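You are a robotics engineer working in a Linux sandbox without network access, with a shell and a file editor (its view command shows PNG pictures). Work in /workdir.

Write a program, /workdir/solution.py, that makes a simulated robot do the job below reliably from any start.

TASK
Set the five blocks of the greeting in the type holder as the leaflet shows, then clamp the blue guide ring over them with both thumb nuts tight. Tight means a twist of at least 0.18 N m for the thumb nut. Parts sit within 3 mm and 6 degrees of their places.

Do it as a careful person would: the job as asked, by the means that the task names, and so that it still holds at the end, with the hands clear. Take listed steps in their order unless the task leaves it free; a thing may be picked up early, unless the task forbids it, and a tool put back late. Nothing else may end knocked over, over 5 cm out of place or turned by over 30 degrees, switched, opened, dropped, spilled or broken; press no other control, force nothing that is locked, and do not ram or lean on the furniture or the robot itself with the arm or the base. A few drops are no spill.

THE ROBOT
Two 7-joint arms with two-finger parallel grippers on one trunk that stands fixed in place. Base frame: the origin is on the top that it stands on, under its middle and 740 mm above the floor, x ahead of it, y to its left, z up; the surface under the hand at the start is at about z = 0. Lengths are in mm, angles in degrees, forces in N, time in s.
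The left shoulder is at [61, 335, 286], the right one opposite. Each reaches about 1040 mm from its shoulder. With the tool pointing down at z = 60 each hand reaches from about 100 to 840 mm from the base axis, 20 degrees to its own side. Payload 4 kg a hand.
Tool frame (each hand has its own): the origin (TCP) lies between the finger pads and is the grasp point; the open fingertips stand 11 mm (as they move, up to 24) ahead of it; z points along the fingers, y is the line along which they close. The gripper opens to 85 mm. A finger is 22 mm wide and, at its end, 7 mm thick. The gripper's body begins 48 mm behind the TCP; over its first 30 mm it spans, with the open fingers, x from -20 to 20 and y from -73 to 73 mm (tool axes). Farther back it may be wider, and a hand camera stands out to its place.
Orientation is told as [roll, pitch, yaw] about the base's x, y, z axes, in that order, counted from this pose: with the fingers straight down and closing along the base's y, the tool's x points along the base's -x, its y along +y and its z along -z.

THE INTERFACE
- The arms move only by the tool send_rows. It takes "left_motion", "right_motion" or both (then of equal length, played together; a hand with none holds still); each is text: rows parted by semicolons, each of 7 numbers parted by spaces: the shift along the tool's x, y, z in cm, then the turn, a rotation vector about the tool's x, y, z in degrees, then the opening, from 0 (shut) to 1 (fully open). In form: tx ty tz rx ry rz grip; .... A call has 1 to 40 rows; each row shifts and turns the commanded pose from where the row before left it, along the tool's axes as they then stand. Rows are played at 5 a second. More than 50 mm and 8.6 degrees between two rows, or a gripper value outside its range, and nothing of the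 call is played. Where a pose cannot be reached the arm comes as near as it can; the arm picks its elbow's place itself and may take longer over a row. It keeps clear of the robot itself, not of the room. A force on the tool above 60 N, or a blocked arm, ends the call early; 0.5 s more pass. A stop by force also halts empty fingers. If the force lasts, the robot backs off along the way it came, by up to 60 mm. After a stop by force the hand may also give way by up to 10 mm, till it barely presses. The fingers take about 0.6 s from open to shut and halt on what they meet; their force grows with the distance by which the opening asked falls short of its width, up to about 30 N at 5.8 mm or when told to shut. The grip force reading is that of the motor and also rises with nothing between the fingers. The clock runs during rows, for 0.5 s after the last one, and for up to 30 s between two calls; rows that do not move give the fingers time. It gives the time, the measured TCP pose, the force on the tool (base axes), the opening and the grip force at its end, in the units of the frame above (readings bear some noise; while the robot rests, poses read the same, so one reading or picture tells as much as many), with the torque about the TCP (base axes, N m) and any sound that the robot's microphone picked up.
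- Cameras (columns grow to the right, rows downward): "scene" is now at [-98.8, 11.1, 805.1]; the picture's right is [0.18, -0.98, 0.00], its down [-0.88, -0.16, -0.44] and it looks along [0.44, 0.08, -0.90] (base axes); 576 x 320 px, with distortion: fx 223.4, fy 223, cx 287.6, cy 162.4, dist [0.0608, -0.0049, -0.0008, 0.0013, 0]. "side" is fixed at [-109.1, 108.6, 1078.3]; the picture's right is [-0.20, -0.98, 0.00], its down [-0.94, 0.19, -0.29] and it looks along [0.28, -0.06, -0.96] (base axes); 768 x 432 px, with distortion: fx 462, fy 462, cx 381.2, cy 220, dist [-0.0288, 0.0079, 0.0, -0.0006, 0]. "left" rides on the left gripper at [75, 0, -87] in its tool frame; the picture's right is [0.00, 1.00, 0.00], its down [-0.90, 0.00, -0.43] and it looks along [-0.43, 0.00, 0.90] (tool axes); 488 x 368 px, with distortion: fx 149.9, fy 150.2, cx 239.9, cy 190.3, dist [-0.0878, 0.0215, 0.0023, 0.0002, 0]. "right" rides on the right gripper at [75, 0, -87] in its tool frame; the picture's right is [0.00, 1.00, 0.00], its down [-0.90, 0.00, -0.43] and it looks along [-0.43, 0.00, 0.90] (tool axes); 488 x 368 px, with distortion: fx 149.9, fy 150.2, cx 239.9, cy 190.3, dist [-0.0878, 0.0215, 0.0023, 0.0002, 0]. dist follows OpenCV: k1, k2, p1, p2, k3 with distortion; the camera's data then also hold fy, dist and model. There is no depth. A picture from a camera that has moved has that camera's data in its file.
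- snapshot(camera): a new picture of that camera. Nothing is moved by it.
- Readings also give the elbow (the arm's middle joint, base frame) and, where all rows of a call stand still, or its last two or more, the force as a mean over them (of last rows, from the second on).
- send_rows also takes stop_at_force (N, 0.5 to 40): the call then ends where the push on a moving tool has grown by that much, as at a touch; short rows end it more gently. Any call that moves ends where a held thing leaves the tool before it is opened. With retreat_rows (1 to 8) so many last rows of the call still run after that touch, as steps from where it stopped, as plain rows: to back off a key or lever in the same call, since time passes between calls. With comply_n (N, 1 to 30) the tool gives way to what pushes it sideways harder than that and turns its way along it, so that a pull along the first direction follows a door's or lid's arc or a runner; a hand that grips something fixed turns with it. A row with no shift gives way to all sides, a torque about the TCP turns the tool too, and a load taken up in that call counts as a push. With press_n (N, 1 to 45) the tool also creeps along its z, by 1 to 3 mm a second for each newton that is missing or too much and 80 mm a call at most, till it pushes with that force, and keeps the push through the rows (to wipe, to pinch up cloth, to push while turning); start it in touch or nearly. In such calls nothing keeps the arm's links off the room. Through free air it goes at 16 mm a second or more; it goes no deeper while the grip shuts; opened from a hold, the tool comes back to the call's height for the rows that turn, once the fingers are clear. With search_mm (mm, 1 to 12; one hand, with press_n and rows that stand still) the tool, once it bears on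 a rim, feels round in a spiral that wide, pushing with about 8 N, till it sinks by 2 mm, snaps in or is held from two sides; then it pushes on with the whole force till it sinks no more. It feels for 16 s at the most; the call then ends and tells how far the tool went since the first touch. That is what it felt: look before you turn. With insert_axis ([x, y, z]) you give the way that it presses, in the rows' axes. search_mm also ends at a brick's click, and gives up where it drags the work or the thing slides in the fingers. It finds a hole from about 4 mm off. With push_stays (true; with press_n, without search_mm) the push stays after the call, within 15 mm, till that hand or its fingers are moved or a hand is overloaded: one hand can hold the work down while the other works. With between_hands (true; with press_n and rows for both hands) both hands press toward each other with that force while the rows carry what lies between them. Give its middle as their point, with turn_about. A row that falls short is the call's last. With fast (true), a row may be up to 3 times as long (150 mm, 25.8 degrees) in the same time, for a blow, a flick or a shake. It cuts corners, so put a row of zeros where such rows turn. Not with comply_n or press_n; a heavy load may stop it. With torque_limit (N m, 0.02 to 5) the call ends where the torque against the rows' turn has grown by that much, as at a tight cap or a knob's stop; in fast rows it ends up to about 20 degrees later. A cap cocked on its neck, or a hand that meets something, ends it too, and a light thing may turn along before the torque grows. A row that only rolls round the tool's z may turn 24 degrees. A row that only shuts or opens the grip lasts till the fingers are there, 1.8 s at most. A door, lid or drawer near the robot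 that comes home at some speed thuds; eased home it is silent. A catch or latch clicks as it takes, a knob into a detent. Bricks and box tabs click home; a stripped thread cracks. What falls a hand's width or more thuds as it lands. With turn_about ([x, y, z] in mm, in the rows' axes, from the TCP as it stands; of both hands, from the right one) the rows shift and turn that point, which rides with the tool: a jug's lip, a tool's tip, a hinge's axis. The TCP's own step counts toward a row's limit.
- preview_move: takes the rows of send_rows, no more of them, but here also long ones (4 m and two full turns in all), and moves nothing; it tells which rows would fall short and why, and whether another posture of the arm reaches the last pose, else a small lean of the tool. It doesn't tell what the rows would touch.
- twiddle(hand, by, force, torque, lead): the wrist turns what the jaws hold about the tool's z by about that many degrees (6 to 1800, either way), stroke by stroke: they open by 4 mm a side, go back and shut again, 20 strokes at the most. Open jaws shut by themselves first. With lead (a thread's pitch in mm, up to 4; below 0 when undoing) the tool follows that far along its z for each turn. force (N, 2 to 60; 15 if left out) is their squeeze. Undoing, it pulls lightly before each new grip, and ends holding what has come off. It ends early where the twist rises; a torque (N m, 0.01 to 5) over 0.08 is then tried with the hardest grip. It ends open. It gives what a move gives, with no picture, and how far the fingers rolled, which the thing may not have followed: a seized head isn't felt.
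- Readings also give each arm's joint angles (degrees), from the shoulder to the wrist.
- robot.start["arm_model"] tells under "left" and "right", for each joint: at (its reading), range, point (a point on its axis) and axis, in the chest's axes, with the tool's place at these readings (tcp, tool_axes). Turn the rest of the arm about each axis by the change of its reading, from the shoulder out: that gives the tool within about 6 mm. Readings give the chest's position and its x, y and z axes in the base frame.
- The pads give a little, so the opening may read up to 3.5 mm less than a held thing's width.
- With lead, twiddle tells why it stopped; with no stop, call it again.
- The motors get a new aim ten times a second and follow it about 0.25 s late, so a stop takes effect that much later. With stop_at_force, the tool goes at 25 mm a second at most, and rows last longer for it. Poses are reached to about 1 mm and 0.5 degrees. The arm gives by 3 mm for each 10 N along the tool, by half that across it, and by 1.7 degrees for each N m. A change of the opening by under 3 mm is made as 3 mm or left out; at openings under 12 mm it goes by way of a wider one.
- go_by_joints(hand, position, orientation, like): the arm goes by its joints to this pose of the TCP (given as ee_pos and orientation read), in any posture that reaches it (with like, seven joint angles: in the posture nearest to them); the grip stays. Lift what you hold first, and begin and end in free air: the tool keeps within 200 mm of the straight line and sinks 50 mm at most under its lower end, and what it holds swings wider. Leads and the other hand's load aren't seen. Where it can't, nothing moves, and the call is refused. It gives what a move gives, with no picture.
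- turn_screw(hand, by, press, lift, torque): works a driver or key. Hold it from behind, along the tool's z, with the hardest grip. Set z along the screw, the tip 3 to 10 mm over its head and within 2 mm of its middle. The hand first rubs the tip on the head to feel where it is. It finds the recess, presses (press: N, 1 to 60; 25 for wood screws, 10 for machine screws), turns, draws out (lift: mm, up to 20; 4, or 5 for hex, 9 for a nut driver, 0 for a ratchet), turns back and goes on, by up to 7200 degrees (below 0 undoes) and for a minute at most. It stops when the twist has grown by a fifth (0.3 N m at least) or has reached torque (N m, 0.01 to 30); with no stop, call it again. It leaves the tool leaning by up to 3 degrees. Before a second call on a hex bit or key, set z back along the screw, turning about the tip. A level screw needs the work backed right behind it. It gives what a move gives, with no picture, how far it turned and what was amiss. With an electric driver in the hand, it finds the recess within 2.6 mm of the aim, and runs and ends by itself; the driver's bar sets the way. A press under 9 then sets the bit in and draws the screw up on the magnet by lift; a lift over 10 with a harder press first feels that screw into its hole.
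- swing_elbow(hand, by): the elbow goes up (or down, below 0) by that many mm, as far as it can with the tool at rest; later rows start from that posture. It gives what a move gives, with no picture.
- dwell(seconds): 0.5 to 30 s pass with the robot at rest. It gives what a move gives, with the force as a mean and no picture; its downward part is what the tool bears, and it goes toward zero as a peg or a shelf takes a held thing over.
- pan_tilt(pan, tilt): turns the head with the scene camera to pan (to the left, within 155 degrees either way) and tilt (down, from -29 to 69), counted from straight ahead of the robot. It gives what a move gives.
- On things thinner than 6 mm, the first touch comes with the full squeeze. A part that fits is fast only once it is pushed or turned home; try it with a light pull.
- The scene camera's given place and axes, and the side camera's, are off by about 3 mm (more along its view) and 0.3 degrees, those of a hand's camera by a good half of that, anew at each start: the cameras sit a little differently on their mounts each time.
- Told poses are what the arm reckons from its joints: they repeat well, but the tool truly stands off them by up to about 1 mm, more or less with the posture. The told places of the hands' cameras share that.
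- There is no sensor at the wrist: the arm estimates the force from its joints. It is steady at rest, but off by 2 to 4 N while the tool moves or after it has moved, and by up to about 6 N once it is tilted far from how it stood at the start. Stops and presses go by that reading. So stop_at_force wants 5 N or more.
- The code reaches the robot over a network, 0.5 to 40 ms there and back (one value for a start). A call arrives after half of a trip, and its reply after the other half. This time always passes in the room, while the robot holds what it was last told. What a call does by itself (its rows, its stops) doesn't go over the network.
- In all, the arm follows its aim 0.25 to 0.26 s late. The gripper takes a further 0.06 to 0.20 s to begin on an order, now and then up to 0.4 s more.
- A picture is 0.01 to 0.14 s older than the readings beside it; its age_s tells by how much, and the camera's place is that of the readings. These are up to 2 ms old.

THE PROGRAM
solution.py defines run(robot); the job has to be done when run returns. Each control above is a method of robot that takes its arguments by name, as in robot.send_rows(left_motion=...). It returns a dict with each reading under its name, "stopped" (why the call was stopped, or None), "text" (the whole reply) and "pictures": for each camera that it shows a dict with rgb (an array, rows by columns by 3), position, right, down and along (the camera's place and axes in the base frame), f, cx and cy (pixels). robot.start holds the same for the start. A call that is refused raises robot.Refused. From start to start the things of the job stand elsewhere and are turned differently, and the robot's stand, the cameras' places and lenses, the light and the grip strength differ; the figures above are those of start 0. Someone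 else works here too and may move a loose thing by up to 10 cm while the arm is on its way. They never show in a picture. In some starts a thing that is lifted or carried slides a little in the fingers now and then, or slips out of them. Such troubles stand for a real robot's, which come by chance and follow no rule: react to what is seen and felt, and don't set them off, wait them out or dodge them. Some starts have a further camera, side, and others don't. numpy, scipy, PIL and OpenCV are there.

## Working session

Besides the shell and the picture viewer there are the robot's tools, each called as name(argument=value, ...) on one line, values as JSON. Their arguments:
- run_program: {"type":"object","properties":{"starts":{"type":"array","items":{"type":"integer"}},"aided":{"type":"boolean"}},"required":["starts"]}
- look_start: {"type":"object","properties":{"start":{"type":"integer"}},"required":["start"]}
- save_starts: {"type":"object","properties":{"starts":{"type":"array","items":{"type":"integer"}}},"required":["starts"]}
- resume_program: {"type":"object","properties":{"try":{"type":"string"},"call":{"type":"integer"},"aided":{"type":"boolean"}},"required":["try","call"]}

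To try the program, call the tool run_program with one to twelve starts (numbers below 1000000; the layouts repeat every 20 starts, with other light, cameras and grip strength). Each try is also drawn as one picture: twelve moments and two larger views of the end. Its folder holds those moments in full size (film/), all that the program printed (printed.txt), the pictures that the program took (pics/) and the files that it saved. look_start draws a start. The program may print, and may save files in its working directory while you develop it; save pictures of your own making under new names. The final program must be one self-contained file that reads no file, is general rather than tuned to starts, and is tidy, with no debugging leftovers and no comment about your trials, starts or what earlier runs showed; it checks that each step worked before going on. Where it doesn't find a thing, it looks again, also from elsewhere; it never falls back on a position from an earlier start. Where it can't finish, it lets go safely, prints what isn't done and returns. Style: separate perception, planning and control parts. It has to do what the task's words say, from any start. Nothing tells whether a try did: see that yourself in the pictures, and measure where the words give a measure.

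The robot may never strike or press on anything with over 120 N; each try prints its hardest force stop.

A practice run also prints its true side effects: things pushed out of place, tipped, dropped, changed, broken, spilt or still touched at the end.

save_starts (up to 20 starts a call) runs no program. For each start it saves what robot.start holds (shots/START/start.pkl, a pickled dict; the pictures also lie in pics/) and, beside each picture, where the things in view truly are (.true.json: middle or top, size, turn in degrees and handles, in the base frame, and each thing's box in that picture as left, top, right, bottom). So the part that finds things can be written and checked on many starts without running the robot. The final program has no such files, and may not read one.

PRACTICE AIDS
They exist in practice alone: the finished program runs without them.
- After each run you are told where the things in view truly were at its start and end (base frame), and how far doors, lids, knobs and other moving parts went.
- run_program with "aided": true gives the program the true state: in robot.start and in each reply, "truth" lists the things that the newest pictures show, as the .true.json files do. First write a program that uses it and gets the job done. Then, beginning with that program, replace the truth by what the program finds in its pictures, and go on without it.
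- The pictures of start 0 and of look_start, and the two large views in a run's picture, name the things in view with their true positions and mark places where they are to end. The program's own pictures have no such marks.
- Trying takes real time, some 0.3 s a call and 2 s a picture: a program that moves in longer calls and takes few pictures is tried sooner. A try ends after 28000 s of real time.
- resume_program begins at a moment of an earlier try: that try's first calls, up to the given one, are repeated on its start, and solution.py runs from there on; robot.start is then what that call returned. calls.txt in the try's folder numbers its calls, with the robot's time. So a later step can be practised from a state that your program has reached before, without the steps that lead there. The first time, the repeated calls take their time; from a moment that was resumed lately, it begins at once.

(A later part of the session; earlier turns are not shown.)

run_program(starts=[60,2036,66,67,68,69,70,71,72,73,74,75])

```text
start 60: the program ran to its end; ended at 941 s after 411 calls; force stops 0; side effects: none; picture: runs/047_start60/film.png
truly, at the start (base frame, mm): type holder middle [253.0, 108.0, 22.0], turned -79.0 degrees; have type block middle [85.0, 12.0, 12.0], turned 116.0 degrees; shortest type block middle [102.0, 133.0, 12.0], turned 146.0 degrees; day type block middle [405.0, 109.0, 12.0], turned 158.0 degrees; heart type block middle [263.0, 259.0, 12.0], turned -33.0 degrees; lovely type block middle [202.0, 253.0, 12.0], turned -97.0 degrees; guide ring middle [267.0, -141.0, 15.0], turned -101.0 degrees; thumb nut middle [391.0, 19.0, 8.0], turned -101.0 degrees; thumb nut middle [425.0, -51.0, 8.0], turned -15.0 degrees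; leaflet middle [572.0, -16.0, 133.0], turned -89.0 degrees; ring rest middle [267.0, -141.0, 6.0], turned -101.0 degrees
truly, at the end (base frame, mm): type holder middle [253.0, 107.0, 22.0], turned -79.0 degrees; have type block middle [237.0, 113.0, 18.0], turned 101.0 degrees; shortest type block middle [243.0, 87.0, 18.0], turned 101.0 degrees; day type block middle [265.0, 121.0, 18.0], turned 102.0 degrees; heart type block middle [270.0, 95.0, 18.0], turned 101.0 degrees; lovely type block middle [253.0, 108.0, 18.0], turned 101.0 degrees; guide ring middle [254.0, 107.0, 28.0], turned -78.0 degrees; thumb nut middle [265.0, 48.0, 38.0], turned -72.0 degrees; thumb nut middle [241.0, 166.0, 38.0], turned 59.0 degrees
Trying again: the day has slid in the fingers
Trying again: the lovely has slid in the fingers
Done: the greeting is set, and the ring is clamped with both nuts tight.

start 2036: the program ran to its end; ended at 976 s after 415 calls; force stops 0; side effects: none; picture: runs/047_start2036/film.png
truly, at the start (base frame, mm): type holder middle [243.0, 444.0, 22.0], turned 173.0 degrees; have type block middle [418.0, 203.0, 12.0], turned 178.0 degrees; shortest type block middle [534.0, 337.0, 12.0], turned 24.0 degrees; day type block middle [486.0, 308.0, 12.0], turned -116.0 degrees; heart type block middle [374.0, 380.0, 12.0], turned 85.0 degrees; lovely type block middle [445.0, 336.0, 12.0], turned 31.0 degrees; guide ring middle [208.0, 165.0, 15.0], turned -108.0 degrees; thumb nut middle [459.0, 238.0, 8.0], turned -129.0 degrees; thumb nut middle [338.0, 340.0, 8.0], turned 135.0 degrees; leaflet middle [486.0, 51.0, 133.0], turned -133.0 degrees; ring rest middle [208.0, 165.0, 6.0], turned -108.0 degrees
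truly, at the end (base frame, mm): type holder middle [271.0, 453.0, 22.0], turned 153.0 degrees; have type block middle [257.0, 445.0, 18.0], turned 153.0 degrees; shortest type block middle [281.0, 433.0, 18.0], turned 153.0 degrees; day type block middle [267.0, 472.0, 18.0], turned 153.0 degrees; heart type block middle [291.0, 459.0, 18.0], turned 153.0 degrees; lovely type block middle [271.0, 454.0, 18.0], turned 153.0 degrees; guide ring middle [270.0, 453.0, 28.0], turned -27.0 degrees; thumb nut middle [217.0, 481.0, 38.0], turned -30.0 degrees; thumb nut middle [324.0, 426.0, 38.0], turned 169.0 degrees; leaflet middle [486.0, 51.0, 133.0], turned -133.0 degrees
Trying again: stopped in row 7 (left hand): the held thing left the tool; the commanded pose is now the measured one
Done: the greeting is set, and the ring is clamped with both nuts tight.

start 66: the program ran to its end; ended at 972 s after 410 calls; force stops 0; side effects: none; picture: runs/047_start66/film.png
truly, at the start (base frame, mm): type holder middle [288.0, -31.0, 22.0], turned -125.0 degrees; have type block middle [438.0, 110.0, 12.0], turned -147.0 degrees; shortest type block middle [101.0, -3.0, 12.0], turned 7.0 degrees; day type block middle [387.0, 107.0, 12.0], turned 21.0 degrees; heart type block middle [339.0, 267.0, 12.0], turned -128.0 degrees; lovely type block middle [233.0, 225.0, 12.0], turned -27.0 degrees; guide ring middle [325.0, -252.0, 15.0], turned -90.0 degrees; thumb nut middle [413.0, -81.0, 8.0], turned 65.0 degrees; thumb nut middle [180.0, -213.0, 8.0], turned -122.0 degrees; leaflet middle [624.0, -99.0, 133.0], turned -89.0 degrees; ring rest middle [325.0, -252.0, 6.0], turned -90.0 degrees
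truly, at the end (base frame, mm): type holder middle [288.0, -30.0, 22.0], turned -126.0 degrees; have type block middle [282.0, -15.0, 18.0], turned 54.0 degrees; shortest type block middle [266.0, -37.0, 18.0], turned 54.0 degrees; day type block middle [306.0, -30.0, 18.0], turned 54.0 degrees; heart type block middle [290.0, -52.0, 18.0], turned 54.0 degrees; lovely type block middle [288.0, -31.0, 18.0], turned 54.0 degrees; guide ring middle [288.0, -30.0, 28.0], turned -126.0 degrees; thumb nut middle [323.0, 18.0, 38.0], turned 94.0 degrees; thumb nut middle [253.0, -79.0, 38.0], turned -91.0 degrees
Done: the greeting is set, and the ring is clamped with both nuts tight.

start 67: the program ran to its end; ended at 1051 s after 442 calls; force stops 0; side effects: none; picture: runs/047_start67/film.png
truly, at the start (base frame, mm): type holder middle [382.0, 293.0, 22.0], turned -135.0 degrees; have type block middle [516.0, 428.0, 12.0], turned -86.0 degrees; shortest type block middle [515.0, 283.0, 12.0], turned 93.0 degrees; day type block middle [605.0, 550.0, 12.0], turned 122.0 degrees; heart type block middle [620.0, 433.0, 12.0], turned 73.0 degrees; lovely type block middle [511.0, 552.0, 12.0], turned 59.0 degrees; guide ring middle [176.0, 158.0, 15.0], turned -120.0 degrees; thumb nut middle [453.0, 379.0, 8.0], turned -139.0 degrees; thumb nut middle [409.0, 459.0, 8.0], turned -63.0 degrees; leaflet middle [605.0, 163.0, 133.0], turned -131.0 degrees; ring rest middle [176.0, 158.0, 6.0], turned -120.0 degrees
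truly, at the end (base frame, mm): type holder middle [382.0, 293.0, 22.0], turned -135.0 degrees; have type block middle [378.0, 310.0, 18.0], turned 45.0 degrees; shortest type block middle [359.0, 291.0, 18.0], turned 45.0 degrees; day type block middle [400.0, 291.0, 18.0], turned 45.0 degrees; heart type block middle [380.0, 272.0, 18.0], turned 45.0 degrees; lovely type block middle [381.0, 293.0, 18.0], turned 44.0 degrees; guide ring middle [382.0, 293.0, 28.0], turned 45.0 degrees; thumb nut middle [339.0, 251.0, 38.0], turned -115.0 degrees; thumb nut middle [424.0, 335.0, 38.0], turned -41.0 degrees
Trying again: stopped in row 14 (left hand): the held thing left the tool; the commanded pose is now the measured one
Done: the greeting is set, and the ring is clamped with both nuts tight.

start 68: the program ran to its end; ended at 920 s after 392 calls; force stops 0; side effects: none; picture: runs/047_start68/film.png
truly, at the start (base frame, mm): type holder middle [347.0, 284.0, 22.0], turned -42.0 degrees; have type block middle [447.0, 126.0, 12.0], turned 4.0 degrees; shortest type block middle [249.0, 420.0, 12.0], turned -64.0 degrees; day type block middle [393.0, 48.0, 12.0], turned -24.0 degrees; heart type block middle [505.0, 336.0, 12.0], turned 58.0 degrees; lovely type block middle [381.0, 149.0, 12.0], turned -131.0 degrees; guide ring middle [235.0, -26.0, 15.0], turned -141.0 degrees; thumb nut middle [46.0, 110.0, 8.0], turned -145.0 degrees; thumb nut middle [283.0, 115.0, 8.0], turned 59.0 degrees; leaflet middle [547.0, -45.0, 133.0], turned -135.0 degrees; ring rest middle [235.0, -26.0, 6.0], turned -141.0 degrees
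truly, at the end (base frame, mm): type holder middle [347.0, 283.0, 22.0], turned -42.0 degrees; have type block middle [331.0, 278.0, 18.0], turned 138.0 degrees; shortest type block middle [351.0, 260.0, 18.0], turned 138.0 degrees; day type block middle [348.0, 301.0, 18.0], turned 138.0 degrees; heart type block middle [369.0, 283.0, 18.0], turned 138.0 degrees; lovely type block middle [347.0, 283.0, 18.0], turned 138.0 degrees; guide ring middle [347.0, 283.0, 28.0], turned -42.0 degrees; thumb nut middle [302.0, 323.0, 38.0], turned -124.0 degrees; thumb nut middle [392.0, 243.0, 38.0], turned 81.0 degrees; leaflet middle [547.0, -45.0, 133.0], turned -135.0 degrees
Done: the greeting is set, and the ring is clamped with both nuts tight.

start 69: the program ran to its end; ended at 1257 s after 617 calls; force stops 0; side effects: cp rack0 was pushed out of place; picture: runs/047_start69/film.png
truly, at the start (base frame, mm): type holder middle [269.0, 231.0, 22.0], turned 2.0 degrees; have type block middle [277.0, 140.0, 12.0], turned -156.0 degrees; shortest type block middle [208.0, 598.0, 12.0], turned 165.0 degrees; day type block middle [217.0, 340.0, 12.0], turned 170.0 degrees; heart type block middle [241.0, 406.0, 12.0], turned -146.0 degrees; lovely type block middle [341.0, 349.0, 12.0], turned -51.0 degrees; guide ring middle [385.0, 80.0, 15.0], turned -67.0 degrees; thumb nut middle [477.0, 229.0, 8.0], turned 147.0 degrees; thumb nut middle [130.0, 135.0, 8.0], turned 27.0 degrees; ring rest middle [385.0, 80.0, 6.0], turned -67.0 degrees; leaflet middle [619.0, 255.0, 133.0], turned -90.0 degrees
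truly, at the end (base frame, mm): type holder middle [269.0, 231.0, 22.0], turned 1.0 degrees; have type block middle [278.0, 245.0, 18.0], turned 1.0 degrees; shortest type block middle [250.0, 245.0, 18.0], turned 1.0 degrees; day type block middle [281.0, 217.0, 18.0], turned 1.0 degrees; heart type block middle [254.0, 217.0, 18.0], turned 2.0 degrees; lovely type block middle [269.0, 231.0, 18.0], turned 1.0 degrees; guide ring middle [269.0, 231.0, 28.0], turned -178.0 degrees; thumb nut middle [329.0, 233.0, 38.0], turned 172.0 degrees; thumb nut middle [209.0, 230.0, 38.0], turned 52.0 degrees
Trying again: the last block caught on its neighbours
Trying again: the grip on the have is not as wide as it should be
Trying again: the grip on the a is not as wide as it should be
Trying again: the last block caught on its neighbours
Done: the greeting is set, and the ring is clamped with both nuts tight.

start 70: the program ran to its end; ended at 1053 s after 411 calls; force stops 0; side effects: none; picture: runs/047_start70/film.png
truly, at the start (base frame, mm): type holder middle [427.0, 444.0, 22.0], turned -159.0 degrees; have type block middle [497.0, 190.0, 12.0], turned 129.0 degrees; shortest type block middle [508.0, 345.0, 12.0], turned -19.0 degrees; day type block middle [589.0, 413.0, 12.0], turned -42.0 degrees; heart type block middle [568.0, 314.0, 12.0], turned 128.0 degrees; lovely type block middle [422.0, 232.0, 12.0], turned 167.0 degrees; guide ring middle [193.0, -7.0, 15.0], turned -146.0 degrees; thumb nut middle [344.0, 63.0, 8.0], turned -170.0 degrees; thumb nut middle [270.0, 271.0, 8.0], turned 15.0 degrees; leaflet middle [612.0, 19.0, 133.0], turned -134.0 degrees; ring rest middle [193.0, -7.0, 6.0], turned -146.0 degrees
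truly, at the end (base frame, mm): type holder middle [426.0, 444.0, 22.0], turned -159.0 degrees; have type block middle [430.0, 461.0, 18.0], turned 21.0 degrees; shortest type block middle [404.0, 451.0, 18.0], turned 20.0 degrees; day type block middle [442.0, 435.0, 18.0], turned 21.0 degrees; heart type block middle [416.0, 425.0, 18.0], turned 21.0 degrees; lovely type block middle [426.0, 444.0, 18.0], turned 20.0 degrees; guide ring middle [426.0, 443.0, 28.0], turned 21.0 degrees; thumb nut middle [482.0, 465.0, 38.0], turned -79.0 degrees; thumb nut middle [370.0, 423.0, 38.0], turned 66.0 degrees
Trying again: stopped in row 7 (left hand): the held thing left the tool; the commanded pose is now the measured one
Done: the greeting is set, and the ring is clamped with both nuts tight.

start 71: the program ran to its end; ended at 1038 s after 443 calls; force stops 0; side effects: none; picture: runs/047_start71/film.png
truly, at the start (base frame, mm): type holder middle [433.0, 255.0, 22.0], turned 75.0 degrees; have type block middle [380.0, 497.0, 12.0], turned -74.0 degrees; shortest type block middle [426.0, 440.0, 12.0], turned -16.0 degrees; day type block middle [573.0, 347.0, 12.0], turned -169.0 degrees; heart type block middle [395.0, 393.0, 12.0], turned 168.0 degrees; lovely type block middle [309.0, 534.0, 12.0], turned -3.0 degrees; guide ring middle [275.0, 107.0, 15.0], turned -174.0 degrees; thumb nut middle [206.0, 300.0, 8.0], turned -136.0 degrees; thumb nut middle [179.0, 178.0, 8.0], turned 112.0 degrees; ring rest middle [275.0, 107.0, 6.0], turned -174.0 degrees; leaflet middle [667.0, 180.0, 133.0], turned -140.0 degrees
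truly, at the end (base frame, mm): type holder middle [433.0, 255.0, 22.0], turned 75.0 degrees; have type block middle [421.0, 267.0, 18.0], turned 76.0 degrees; shortest type block middle [414.0, 241.0, 18.0], turned 75.0 degrees; day type block middle [450.0, 263.0, 18.0], turned 75.0 degrees; heart type block middle [443.0, 236.0, 18.0], turned 75.0 degrees; lovely type block middle [433.0, 255.0, 18.0], turned 75.0 degrees; guide ring middle [433.0, 255.0, 28.0], turned -105.0 degrees; thumb nut middle [418.0, 197.0, 38.0], turned -127.0 degrees; thumb nut middle [448.0, 313.0, 38.0], turned 166.0 degrees
Trying again: the lovely has slid in the fingers
Done: the greeting is set, and the ring is clamped with both nuts tight.

start 72: the program ran to its end; ended at 1000 s after 410 calls; force stops 0; side effects: none; picture: runs/047_start72/film.png
truly, at the start (base frame, mm): type holder middle [390.0, 240.0, 22.0], turned -140.0 degrees; have type block middle [342.0, 349.0, 12.0], turned 0.0 degrees; shortest type block middle [572.0, 253.0, 12.0], turned -113.0 degrees; day type block middle [552.0, 343.0, 12.0], turned 61.0 degrees; heart type block middle [442.0, 172.0, 12.0], turned 142.0 degrees; lovely type block middle [236.0, 228.0, 12.0], turned 51.0 degrees; guide ring middle [238.0, 22.0, 15.0], turned -124.0 degrees; thumb nut middle [269.0, 184.0, 8.0], turned 5.0 degrees; thumb nut middle [94.0, 197.0, 8.0], turned 23.0 degrees; leaflet middle [534.0, 29.0, 133.0], turned -133.0 degrees; ring rest middle [238.0, 22.0, 6.0], turned -124.0 degrees
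truly, at the end (base frame, mm): type holder middle [389.0, 240.0, 22.0], turned -140.0 degrees; have type block middle [387.0, 257.0, 18.0], turned 41.0 degrees; shortest type block middle [367.0, 239.0, 18.0], turned 40.0 degrees; day type block middle [407.0, 237.0, 18.0], turned 40.0 degrees; heart type block middle [387.0, 219.0, 18.0], turned 40.0 degrees; lovely type block middle [389.0, 240.0, 18.0], turned 41.0 degrees; guide ring middle [390.0, 240.0, 28.0], turned 41.0 degrees; thumb nut middle [435.0, 279.0, 38.0], turned 69.0 degrees; thumb nut middle [344.0, 201.0, 38.0], turned 85.0 degrees; leaflet middle [534.0, 29.0, 133.0], turned -133.0 degrees
Done: the greeting is set, and the ring is clamped with both nuts tight.

start 73: the program ran to its end; ended at 890 s after 370 calls; force stops 0; side effects: none; picture: runs/047_start73/film.png
truly, at the start (base frame, mm): type holder middle [267.0, 23.0, 22.0], turned 158.0 degrees; have type block middle [318.0, 319.0, 12.0], turned 68.0 degrees; shortest type block middle [305.0, 206.0, 12.0], turned -74.0 degrees; day type block middle [423.0, 206.0, 12.0], turned 12.0 degrees; heart type block middle [491.0, 146.0, 12.0], turned 120.0 degrees; lovely type block middle [407.0, 50.0, 12.0], turned -8.0 degrees; guide ring middle [109.0, -103.0, 15.0], turned -163.0 degrees; thumb nut middle [330.0, 117.0, 8.0], turned 72.0 degrees; thumb nut middle [160.0, 151.0, 8.0], turned -56.0 degrees; leaflet middle [459.0, -127.0, 133.0], turned -136.0 degrees; ring rest middle [109.0, -103.0, 6.0], turned -163.0 degrees
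truly, at the end (base frame, mm): type holder middle [267.0, 23.0, 22.0], turned 157.0 degrees; have type block middle [253.0, 13.0, 18.0], turned 157.0 degrees; shortest type block middle [278.0, 3.0, 18.0], turned 157.0 degrees; day type block middle [261.0, 41.0, 18.0], turned 157.0 degrees; heart type block middle [287.0, 30.0, 18.0], turned 157.0 degrees; lovely type block middle [267.0, 23.0, 18.0], turned 157.0 degrees; guide ring middle [266.0, 24.0, 28.0], turned 158.0 degrees; thumb nut middle [322.0, 0.0, 38.0], turned 71.0 degrees; thumb nut middle [211.0, 46.0, 38.0], turned -11.0 degrees; leaflet middle [459.0, -127.0, 133.0], turned -136.0 degrees
Done: the greeting is set, and the ring is clamped with both nuts tight.

start 74: the program ran to its end; ended at 514 s after 313 calls; force stops 0; side effects: none; picture: runs/047_start74/film.png
truly, at the start (base frame, mm): type holder middle [238.0, -512.0, 22.0], turned 49.0 degrees; have type block middle [210.0, -171.0, 12.0], turned 102.0 degrees; shortest type block middle [137.0, -220.0, 12.0], turned 44.0 degrees; day type block middle [278.0, -296.0, 12.0], turned -99.0 degrees; heart type block middle [237.0, -16.0, 12.0], turned 125.0 degrees; lovely type block middle [316.0, -235.0, 12.0], turned 107.0 degrees; guide ring middle [488.0, -325.0, 15.0], turned -45.0 degrees; thumb nut middle [306.0, -400.0, 8.0], turned -180.0 degrees; thumb nut middle [172.0, -266.0, 8.0], turned -8.0 degrees; leaflet middle [465.0, -29.0, 133.0], turned -41.0 degrees; ring rest middle [488.0, -325.0, 6.0], turned -45.0 degrees
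truly, at the end (base frame, mm): type holder middle [238.0, -512.0, 22.0], turned 49.0 degrees; have type block middle [440.0, -640.0, 12.0], turned -60.0 degrees; shortest type block middle [228.0, -725.0, 9.0], turned 53.0 degrees; day type block middle [278.0, -296.0, 12.0], turned -99.0 degrees; heart type block middle [237.0, -16.0, 12.0], turned 125.0 degrees; lovely type block middle [316.0, -235.0, 12.0], turned 107.0 degrees; guide ring middle [488.0, -325.0, 15.0], turned -45.0 degrees; thumb nut middle [306.0, -400.0, 8.0], turned -180.0 degrees; thumb nut middle [172.0, -266.0, 8.0], turned -8.0 degrees; leaflet middle [465.0, -29.0, 133.0], turned -41.0 degrees
Trying again: stopped in row 4 (right hand): the held thing left the tool; the commanded pose is now the measured one
Trying again: stopped in row 13 (right hand): the held thing left the tool; the commanded pose is now the measured one
Trying again: stopped in row 14 (right hand): the held thing left the tool; the commanded pose is now the measured one
Not done: a, have, heart, day, lovely, ring, nut, nut (not found: a).

start 75: the program ran to its end; ended at 987 s after 435 calls; force stops 0; side effects: none; picture: runs/047_start75/film.png
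truly, at the start (base frame, mm): type holder middle [415.0, 174.0, 22.0], turned 29.0 degrees; have type block middle [637.0, 353.0, 12.0], turned 145.0 degrees; shortest type block middle [275.0, 258.0, 12.0], turned -124.0 degrees; day type block middle [541.0, 343.0, 12.0], turned 62.0 degrees; heart type block middle [491.0, 294.0, 12.0], turned -127.0 degrees; lovely type block middle [375.0, 296.0, 12.0], turned -63.0 degrees; guide ring middle [299.0, 14.0, 15.0], turned -139.0 degrees; thumb nut middle [224.0, 145.0, 8.0], turned -4.0 degrees; thumb nut middle [313.0, 218.0, 8.0], turned -158.0 degrees; ring rest middle [299.0, 14.0, 6.0], turned -139.0 degrees; leaflet middle [582.0, 61.0, 133.0], turned -135.0 degrees
truly, at the end (base frame, mm): type holder middle [415.0, 174.0, 22.0], turned 29.0 degrees; have type block middle [416.0, 191.0, 18.0], turned 29.0 degrees; shortest type block middle [392.0, 178.0, 18.0], turned 29.0 degrees; day type block middle [432.0, 167.0, 18.0], turned 29.0 degrees; heart type block middle [408.0, 154.0, 18.0], turned 29.0 degrees; lovely type block middle [415.0, 174.0, 18.0], turned 29.0 degrees; guide ring middle [414.0, 174.0, 28.0], turned 29.0 degrees; thumb nut middle [468.0, 203.0, 38.0], turned 41.0 degrees; thumb nut middle [362.0, 145.0, 38.0], turned -158.0 degrees
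Trying again: the heart has slid in the fingers
Trying again: stopped in row 11 (left hand): the held thing left the tool; the commanded pose is now the measured one
Done: the greeting is set, and the ring is clamped with both nuts tight.
```

View /workdir/runs/047_start69/film.png

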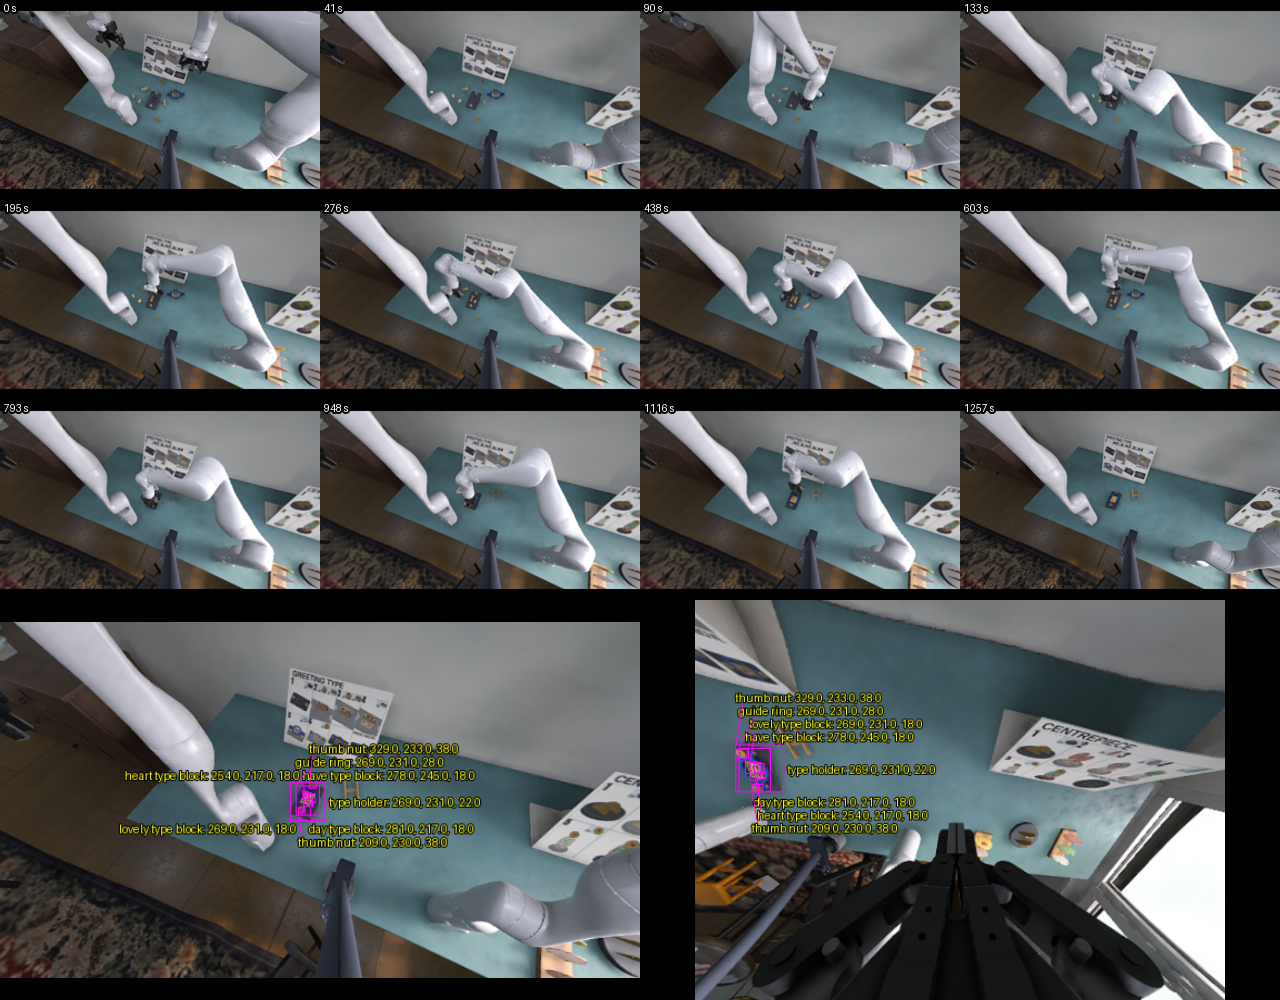

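View /workdir/runs/047_start74/film.png

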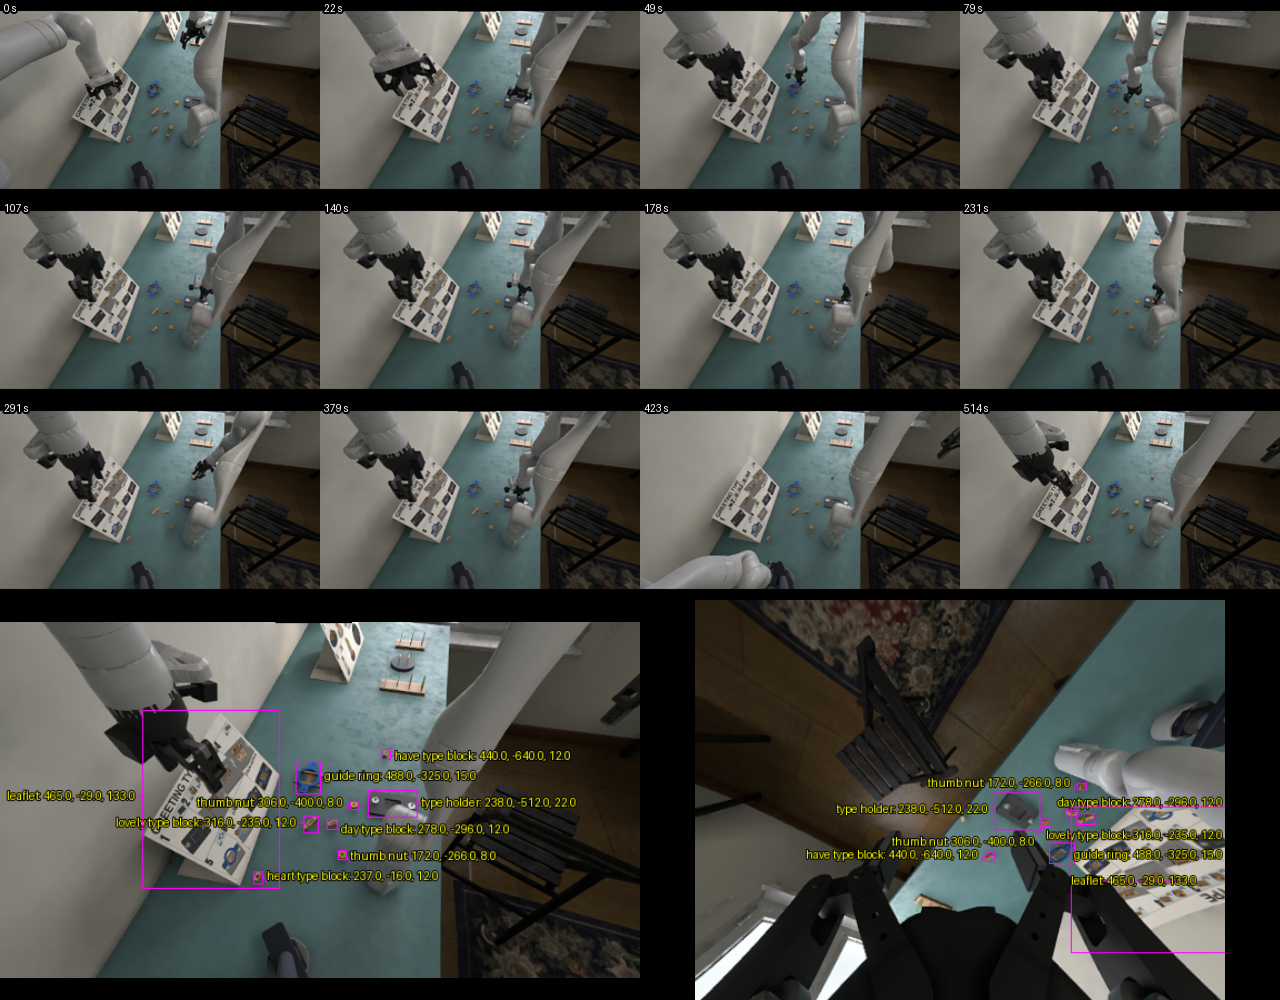

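```bash
cd /workdir && wc -l src/* && cat src/z_job.py
```

```text
   222 src/a_base.py
   351 src/b_view.py
   300 src/c_block.py
   154 src/d_scene.py
   196 src/d_stray.py
   426 src/e_world.py
   239 src/f_plan.py
   348 src/g_grasp.py
   213 src/m_arm.py
   199 src/n_cell.py
   354 src/o_skills.py
   251 src/z_job.py
  3253 total
# ======================================================================================
# The job
# ======================================================================================

PATIENCE = 24               # steps in a row that may go by without one more part in its seat


class Job:
    """Takes one step after another, each chosen by what is known at the time."""

    def __init__(self, robot):
        self.cell = Cell(robot)
        self.troubles = (Setback, robot.Refused)
        self.main = None            # the side of the arm that fills the holder
        self.home = None            # where the holder stood, if it had to be slid
        self.checked = True         # whether the holder has been looked into since a hand was last busy with a part

    @property
    def world(self):
        return self.cell.world

    @property
    def to_do(self):
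        return self.world.to_do if self.world else PARTS

    @property
    def is_done(self):
        return self.checked and not self.to_do and (self.home is None or apart(self.home, self.world.holder.pose.p) < 30.0)

    def run(self):
        try:
            self.work()
            outcome = "Done: the greeting is set, and the ring is clamped with both nuts tight."
        except GiveUp as reason:
            outcome = f"Not done: {', '.join(self.to_do)} ({reason})."
        finally:
            self.wind_up()
        print(outcome)

    def work(self):
        fewest, idle = len(PARTS), 0
        while idle < PATIENCE:
            checkpoint(self)  #dbg
            try:
                self.recover()
                if self.is_done:
                    return
                self.step()
            except self.troubles as trouble:
                print("Trying again:", trouble)
            idle += 1
            if len(self.to_do) < fewest:
                fewest, idle, self.world.shunned = len(self.to_do), 0, []
        raise GiveUp("too many setbacks")

    def step(self):
        if self.main is None:
            return self.prepare()
        self.cell.search()
        self.world.free_covered_seats()
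        if self.world.strays:
            return self.clear(max(self.world.strays, key=urgency))
        if not self.checked:
            return self.check_holder()
        if not self.to_do:
            return self.push_back()
        if not is_workable(self.main, self.world.holder.pose, self.world):
            return self.shift_holder()
        if self.cell.arms[self.main].mount is None:
            return self.cell.calibrate(self.cell.use(self.main))
        if not self.world.free_studs:
            return self.retighten(min(self.world.unsecured, key=lambda nut: nut.visits))
        return self.deliver(self.to_do[0])

    def prepare(self):
        """Find all the things, and choose the arm that fills the holder and the way round that the greeting stands."""
        if self.world is None:
            self.cell.find_room()
        self.cell.overview()
        self.cell.search()
        holder = self.world.holder
        options = [(side, holder.pose @ Pose.level((0, 0, 0), yaw)) for side in ARM_AXIS for yaw in (0, 180)]
        self.main, holder.pose = min(options, key=lambda option: burden(*option, self.world))
        report(self.world)  #dbg

    def check_holder(self):
        """See that all that has been put into the holder sits right."""
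        if self.world.unsecured:
            views = list(itertools.islice(self.cell.views_round(self.world.holder.pose.p, self.main), 2))
            if self.world.holder.view not in views:
                raise Setback("the holder could not be looked into")
            self.world.check_placed(views)
        self.checked = not self.world.fallen

    def shift_holder(self):
        move = holder_slide(self.main, self.main, self.world) or holder_slide(other(self.main), self.main, self.world)
        if move is None:
            raise GiveUp("the holder stands where no hand can fill it")
        arm = self.cell.use(move.side)
        if self.approach(arm, move):
            self.checked = False
            self.home = move.thing.pose.p if self.home is None else self.home
            slide_holder(self.cell, arm, move)

    def push_back(self):
        """A holder that had to be slid ends near where it stood. After a setback it is left where it is."""
        home, self.home = self.home, None
        push = holder_push(self.main, home - self.world.holder.pose.p, self.world)
        if push is None:
            raise Setback("the holder cannot be pushed back to where it stood")
        push_holder(self.cell, self.cell.use(self.main), *push)
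        self.home, self.checked = home, False

    def clear(self, stray):
        move = clearing_move(self.main, stray, self.world) or freeing_move(self.main, stray, self.world)
        if move is None:
            stray.doubt()
            self.world.shunned = []
            raise Setback(f"no hand can take the {stray.kind} as it lies")
        if move.thing.placed:
            self.world.unseat(move.thing)
        self.carry_out(move)

    def deliver(self, kind):
        moves = list(filter(None, (next_move(self.main, thing, self.world) for thing in self.world.all(kind))))
        if moves:
            self.carry_out(max(moves, key=lambda move: move.final))
        else:
            self.world.one(kind).astray = True

    def approach(self, arm, move):
        """Bring the open hand over a thing and look. Gives the thing if it still lies as planned."""
        thing, grasp, planned = move.thing, move.grasp, move.thing.pose
        arm.grip(grasp.opening)
        if not self.cell.travel(arm, [hover(arm, planned @ grasp.tool, grasp.opening)]):
            self.world.shunned.append(planned @ grasp.tool)
            raise Setback(f"no way to the {thing.kind}")
        if thing.astray:
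            return thing
        view = self.cell.look(arm)
        if thing in self.world.things and thing.view is not view:
            view = self.cell.inspect(planned.p, arm.side)
        for found in self.world.all(thing.kind):
            turned = 0.0 if thing.kind == "nut" else wrap(found.pose.yaw - planned.yaw)
            if view and found.view is view and apart(found.pose.p, planned.p) < 8 and abs(turned) < 8:
                ignored = [found] + [t for t in self.world.things if t.placed and thing.kind == "holder"]
                return found if can_lower(arm.side, found.pose @ grasp.tool, grasp.opening, solids(self.world, ignored, 1.5)) else None
        if thing.view is not view:
            thing.view = None
        return None

    def carry_out(self, move):
        note("move", move.thing.kind, move.side, move.final, move.thing.astray, move.grasp.turns_left, "from", ps(move.thing.pose), "to", ps(move.target), "tool", ps(move.thing.pose @ move.grasp.tool), move.grasp.width)  #dbg
        seat = self.world.holder.pose.inverse() @ move.target
        arm = self.cell.use(move.side)
        thing = self.approach(arm, move)
        if thing is None:
            return
        self.pick_up(arm, thing, move)
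        if not move.final:
            return set_down(self.cell, arm, [move.target])
        bring_to_holder(self.cell, arm, seat)
        self.seat(arm, thing.kind, self.world.holder.pose @ seat)

    def pick_up(self, arm, thing, move):
        if move.final or thing.astray:
            self.checked = False
        try:
            take(arm, thing, move.grasp)
        except Setback:
            self.world.shunned.append(thing.pose @ move.grasp.tool)
            thing.doubt()
            raise
        self.world.forget([thing])
        for stray in self.world.things:
            if stray.astray:
                stray.doubt()
        if move.final:
            arm.load.hold = measure_load(arm, arm.snapshot(), 3.0) or arm.load.hold
        lift_clear(arm)
        check_grip(arm)

    def seat(self, arm, kind, target):
        """Put the held part into its seat. The last block is pressed home, and a nut is tightened."""
        thing = Thing(kind, target, placed=True)
        if kind == "nut":
            thing.pose, thing.loose = start_nut(arm, target), True
        elif kind == "ring":
            seat_ring(arm, target)
        elif kind == "lovely":
            seat_last_block(self.cell, arm, Slot(arm, self.world.holder.pose))
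        else:
            alone = not any(self.world.one(name, placed=True) for name, (_, y) in SLOTS.items() if y == SLOTS[kind][1])
            seat_outer_block(arm, Slot(arm, self.world.holder.pose), alone)
        self.world.things.append(thing)
        if kind == "lovely" and feel_top(arm, target(UP * BLOCK_HEIGHT / 2)) > 2.5:
            thing.doubt()
        if kind == "nut":
            self.tighten(arm, thing)

    def tighten(self, arm, nut):
        """The nut between the fingers has to be felt right down on the ring, or it comes off again."""
        self.checked = False
        nut.visits += 1
        tight = turn_tight(arm, nut.pose)
        if feel_top(arm, nut.pose(UP * NUT_HEIGHT / 2)) > 2.5:
            reach_round(self.cell, arm, nut.pose)
            unscrew(arm, nut.pose)
            self.world.forget([nut])
            raise Setback("the nut does not go right down")
        nut.loose = not tight

    def retighten(self, nut):
        if nut.visits > 3:
            raise GiveUp("a nut could not be felt to be tight")
        arm = self.cell.use(self.main)
        self.checked = False
        reach_round(self.cell, arm, nut.pose)
        self.tighten(arm, nut)

    def recover(self):
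        """Bring the hands up clear and empty. What has slipped out of one is looked for where it fell."""
        for arm in self.cell.arms.values():
            if arm.load and arm.load.kind == "holder":
                self.world.move_holder(level_at(release(arm), 0.0), None)
            if arm.load:
                arm.grip(0.0)
                if arm.opening < 4.0:
                    self.world.things.append(Thing(arm.load.kind, level_at(arm.pose @ arm.load.hold, 8.0), astray=True))
                    arm.load, self.checked = None, False
            lift_clear(arm)
            if arm.load:
                set_down(self.cell, arm)

    def wind_up(self):
        """End with the hands empty and out of the way. With no better place, a load is let go on what is under it."""
        for in_place in (False, False, True) if self.world else ():
            try:
                for arm in self.cell.arms.values():
                    if arm.load and in_place:
                        arm.lower(lowest_point(arm.aim, arm.opening, arm.load_points) + 3.0, 50.0)
                        release(arm)
                self.recover()
                self.cell.park_both()
                return
            except self.troubles as trouble:
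                print("While clearing up:", trouble)


def run(robot):
    Job(robot).run()
```

```bash
cd /workdir && ls runs/047_start69 runs/047_start69/film && ls runs/047_start69/pics | head -30 && head -c 6000 runs/047_start69/calls.txt | cut -c1-220
```

```text
runs/047_start69:
calls.txt
film
film.png
pics
printed.txt
solution.py

runs/047_start69/film:
00_0s.png
01_41s.png
02_90s.png
03_133s.png
04_195s.png
05_276s.png
06_438s.png
07_603s.png
08_793s.png
09_948s.png
10_1116s.png
11_1257s.png
000_left.json
000_left.png
000_right.json
000_right.png
000_scene.json
000_scene.png
000_side.json
000_side.png
006_scene.json
006_scene.png
007_side.json
007_side.png
011_right.json
011_right.png
014_right.json
014_right.png
018_right.json
018_right.png
023_right.json
023_right.png
026_right.json
026_right.png
032_left.json
032_left.png
039_right.json
039_right.png
042_right.json
042_right.png
050_left.json
050_left.png
1 0.8 s preview_move
2 4.5 s send_rows
3 4.5 s preview_move
4 8.6 s send_rows
5 8.6 s snapshot
6 8.6 s snapshot
7 9.2 s preview_move
8 15.3 s send_rows
9 15.3 s snapshot
10 16.3 s preview_move
11 17.8 s send_rows
12 17.9 s snapshot
13 18.5 s preview_move
14 23.0 s send_rows
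15 23.0 s snapshot
16 23.4 s preview_move
17 27.9 s send_rows
18 29.6 s swing_elbow
19 29.6 s snapshot
20 30.0 s preview_move
21 32.7 s send_rows
22 32.7 s snapshot
23 33.3 s preview_move
24 40.8 s send_rows
25 40.9 s preview_move
26 45.6 s send_rows
27 45.6 s snapshot
28 46.0 s preview_move
29 50.7 s send_rows
30 50.7 s preview_move
31 57.0 s send_rows
32 57.0 s snapshot
33 57.4 s preview_move
34 59.7 s send_rows
35 59.7 s snapshot
36 61.3 s preview_move
37 66.2 s send_rows
38 67.7 s send_rows
39 67.8 s preview_move
40 76.3 s send_rows
41 76.3 s snapshot
42 77.3 s send_rows
43 80.0 s send_rows
44 81.3 s send_rows
45 83.2 s send_rows
46 83.2 s preview_move
47 89.8 s send_rows
48 89.8 s snapshot
49 94.2 s send_rows
50 95.5 s send_rows
51 96.6 s send_rows
52 98.5 s send_rows
53 98.6 s preview_move
54 106.3 s send_rows
55 106.3 s preview_move
56 111.7 s send_rows
57 111.7 s snapshot
58 113.5 s send_rows
59 113.5 s preview_move
60 118.0 s send_rows
61 119.6 s swing_elbow
62 119.6 s snapshot
63 120.7 s send_rows
64 123.2 s send_rows
65 124.5 s send_rows
66 124.5 s snapshot
67 126.4 s send_rows
68 126.5 s preview_move
69 133.4 s send_rows
70 133.4 s snapshot
71 135.3 s send_rows
72 136.6 s send_rows
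73 137.7 s send_rows
74 137.7 s snapshot
75 140.4 s send_rows
76 141.8 s send_rows
77 144.1 s send_rows
78 145.7 s send_rows
79 147.4 s send_rows
80 149.0 s send_rows
81 149.0 s preview_move
82 150.6 s send_rows
83 150.6 s snapshot
84 151.0 s preview_move
85 153.5 s send_rows
86 153.5 s snapshot
87 155.1 s send_rows
88 155.1 s preview_move
89 158.2 s send_rows
90 158.2 s snapshot
91 159.4 s send_rows
92 161.9 s send_rows
93 163.2 s send_rows
94 163.2 s snapshot
95 165.1 s send_rows
96 165.2 s preview_move
97 172.5 s send_rows
98 172.5 s snapshot
99 174.1 s send_rows
100 175.4 s send_rows
101 176.6 s send_rows
102 176.6 s snapshot
103 177.9 s send_rows
104 179.0 s send_rows
105 180.1 s send_rows
106 181.2 s send_rows
107 183.9 s send_rows
108 185.6 s send_rows
109 187.0 s send_rows
110 188.7 s send_rows
111 189.8 s send_rows
112 191.6 s send_rows
113 193.1 s send_rows
114 193.2 s preview_move
115 194.7 s send_rows
116 194.7 s snapshot
117 194.9 s preview_move
118 196.6 s send_rows
119 196.6 s snapshot
120 198.3 s send_rows
121 198.3 s preview_move
122 201.8 s send_rows
123 201.8 s snapshot
124 202.8 s send_rows
125 205.3 s send_rows
126 206.6 s send_rows
127 208.6 s send_rows
128 208.6 s preview_move
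129 213.9 s send_rows
130 213.9 s snapshot
131 218.4 s send_rows
132 219.9 s send_rows
133 221.2 s send_rows
134 222.9 s send_rows
135 224.6 s send_rows
136 224.7 s preview_move
137 227.0 s send_rows
138 227.0 s snapshot
139 228.5 s send_rows
140 228.5 s preview_move
141 233.0 s send_rows
142 233.0 s snapshot
143 234.2 s send_rows
144 236.5 s send_rows
145 237.8 s send_rows
146 237.8 s snapshot
147 239.7 s send_rows
148 239.8 s preview_move
149 248.3 s send_rows
150 250.8 s send_rows
151 250.8 s snapshot
152 252.3 s send_rows
153 253.6 s send_rows
154 253.6 s snapshot
155 255.9 s send_rows
156 258.3 s send_rows
157 259.4 s send_rows
158 260.9 s send_rows
159 262.3 s send_rows
160 262.3 s preview_move
161 264.2 s send_rows
162 264.2 s snapshot
163 264.6 s preview_move
164 266.5 s send_rows
165 266.5 s snapshot
166 268.1 s send_rows
167 268.1 s preview_move
168 270.0 s send_rows
169 270.0 s snapshot
170 271.0 s send_rows
171 273.3 s send_rows
172 274.4 s send_rows
173 274.4 s snapshot
174 276.4 s send_rows
175 276.4 s preview_move
176 284.1 s send_rows
177 284.1 s snapshot
178 285.9 s send_rows
179 287.2 s send_rows
180 287.2 s snapshot
181 288.6 s send_rows
182 289.7 s send_rows
183 290.8 s send_rows
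184 293.5 s send_rows
185 295.4 s send_rows
186 296.5 s send_rows
187 298.4 s send_rows
188 299.5 s send_rows
189 301.0 s send_rows
190 302.6 s send_rows
191 302.6 s preview_move
192 304.4 s send_rows
193 304.4 s snapshot
194 304.7 s preview_move
195 307.2 s send_rows
196 307.2 s snapshot
197 308.5 s send_rows
198 308.5 s preview_move
199 312.2 s send_rows
200 312.2 s snapshot
201 313.3 s send_rows
202 315.8 s send_rows
203 317.4 s send_rows
204 319.3 s send_rows
205 319.3 s preview_move
206 324.1 s send_rows
207 324.1 s snapshot
208 328.3 s send_rows
209 329.7 s send_rows
210 330.8 s send_rows
211 332.5 s send_rows
212 333.9 s send_rows
213 333.9 s preview_move
214 335.8 s send_rows
215 335.8 s snapshot
216 337.2 s send_rows
217 337.2 s preview_move
218 338.8 s send_rows
219 338.8 s snapshot
220 339.9 s send_rows
221 342.0 s send_rows
222 343.8 s send_rows
223 343.8 s snapshot
224 345.7 s send_rows
225 345.7 s preview_move
226 348.2 s send_rows
227 348.2 s snapshot
228 350.2 s send_rows
229 351.4 s send_rows
230 351.4 s snapshot
231 353.6 s send_rows
232 354.9 s send_rows
233 357.2 s send_rows
234 359.7 s send_rows
235 361.4 s send_rows
236 362.3 s send_rows
237 363.8 s send_rows
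238 363.9 s preview_move
239 366.4 s send_rows
240 366.4 s snapshot
241 370.7 s send_rows
242 372.1 s send_rows
243 373.3 s send_rows
244 374.8 s send_rows
245 376.2 s send_rows
246 376.2 s preview_move
247 377.7 s send_rows
248 377.7 s snapshot
249 378.0 s preview_move
250 379.9 s send_rows
251 379.9 s snapshot
252 380.1 s preview_move
253 384.4 s send_rows
254 384.4 s snapshot
255 384.7 s preview_move
256 386.6 s send_rows
257 386.6 s snapshot
258 386.9 s preview_move
259 388.8 s send_rows
260 388.8 s snapshot
261 389.0 s preview_move
262 393.4 s send_rows
263 393.4 s snapshot
264 393.5 s preview_move
265 397.8 s send_rows
266 397.8 s snapshot
267 400.0 s send_rows
268 400.1 s preview_move
269 406.0 s send_rows
270 406.9 s send_rows
271 410.2 s send_rows
272 411.3 s send_rows
273 413.3 s send_rows
274 415.0 s send_rows
275 416.2 s send_rows
276 416.2 s preview
```

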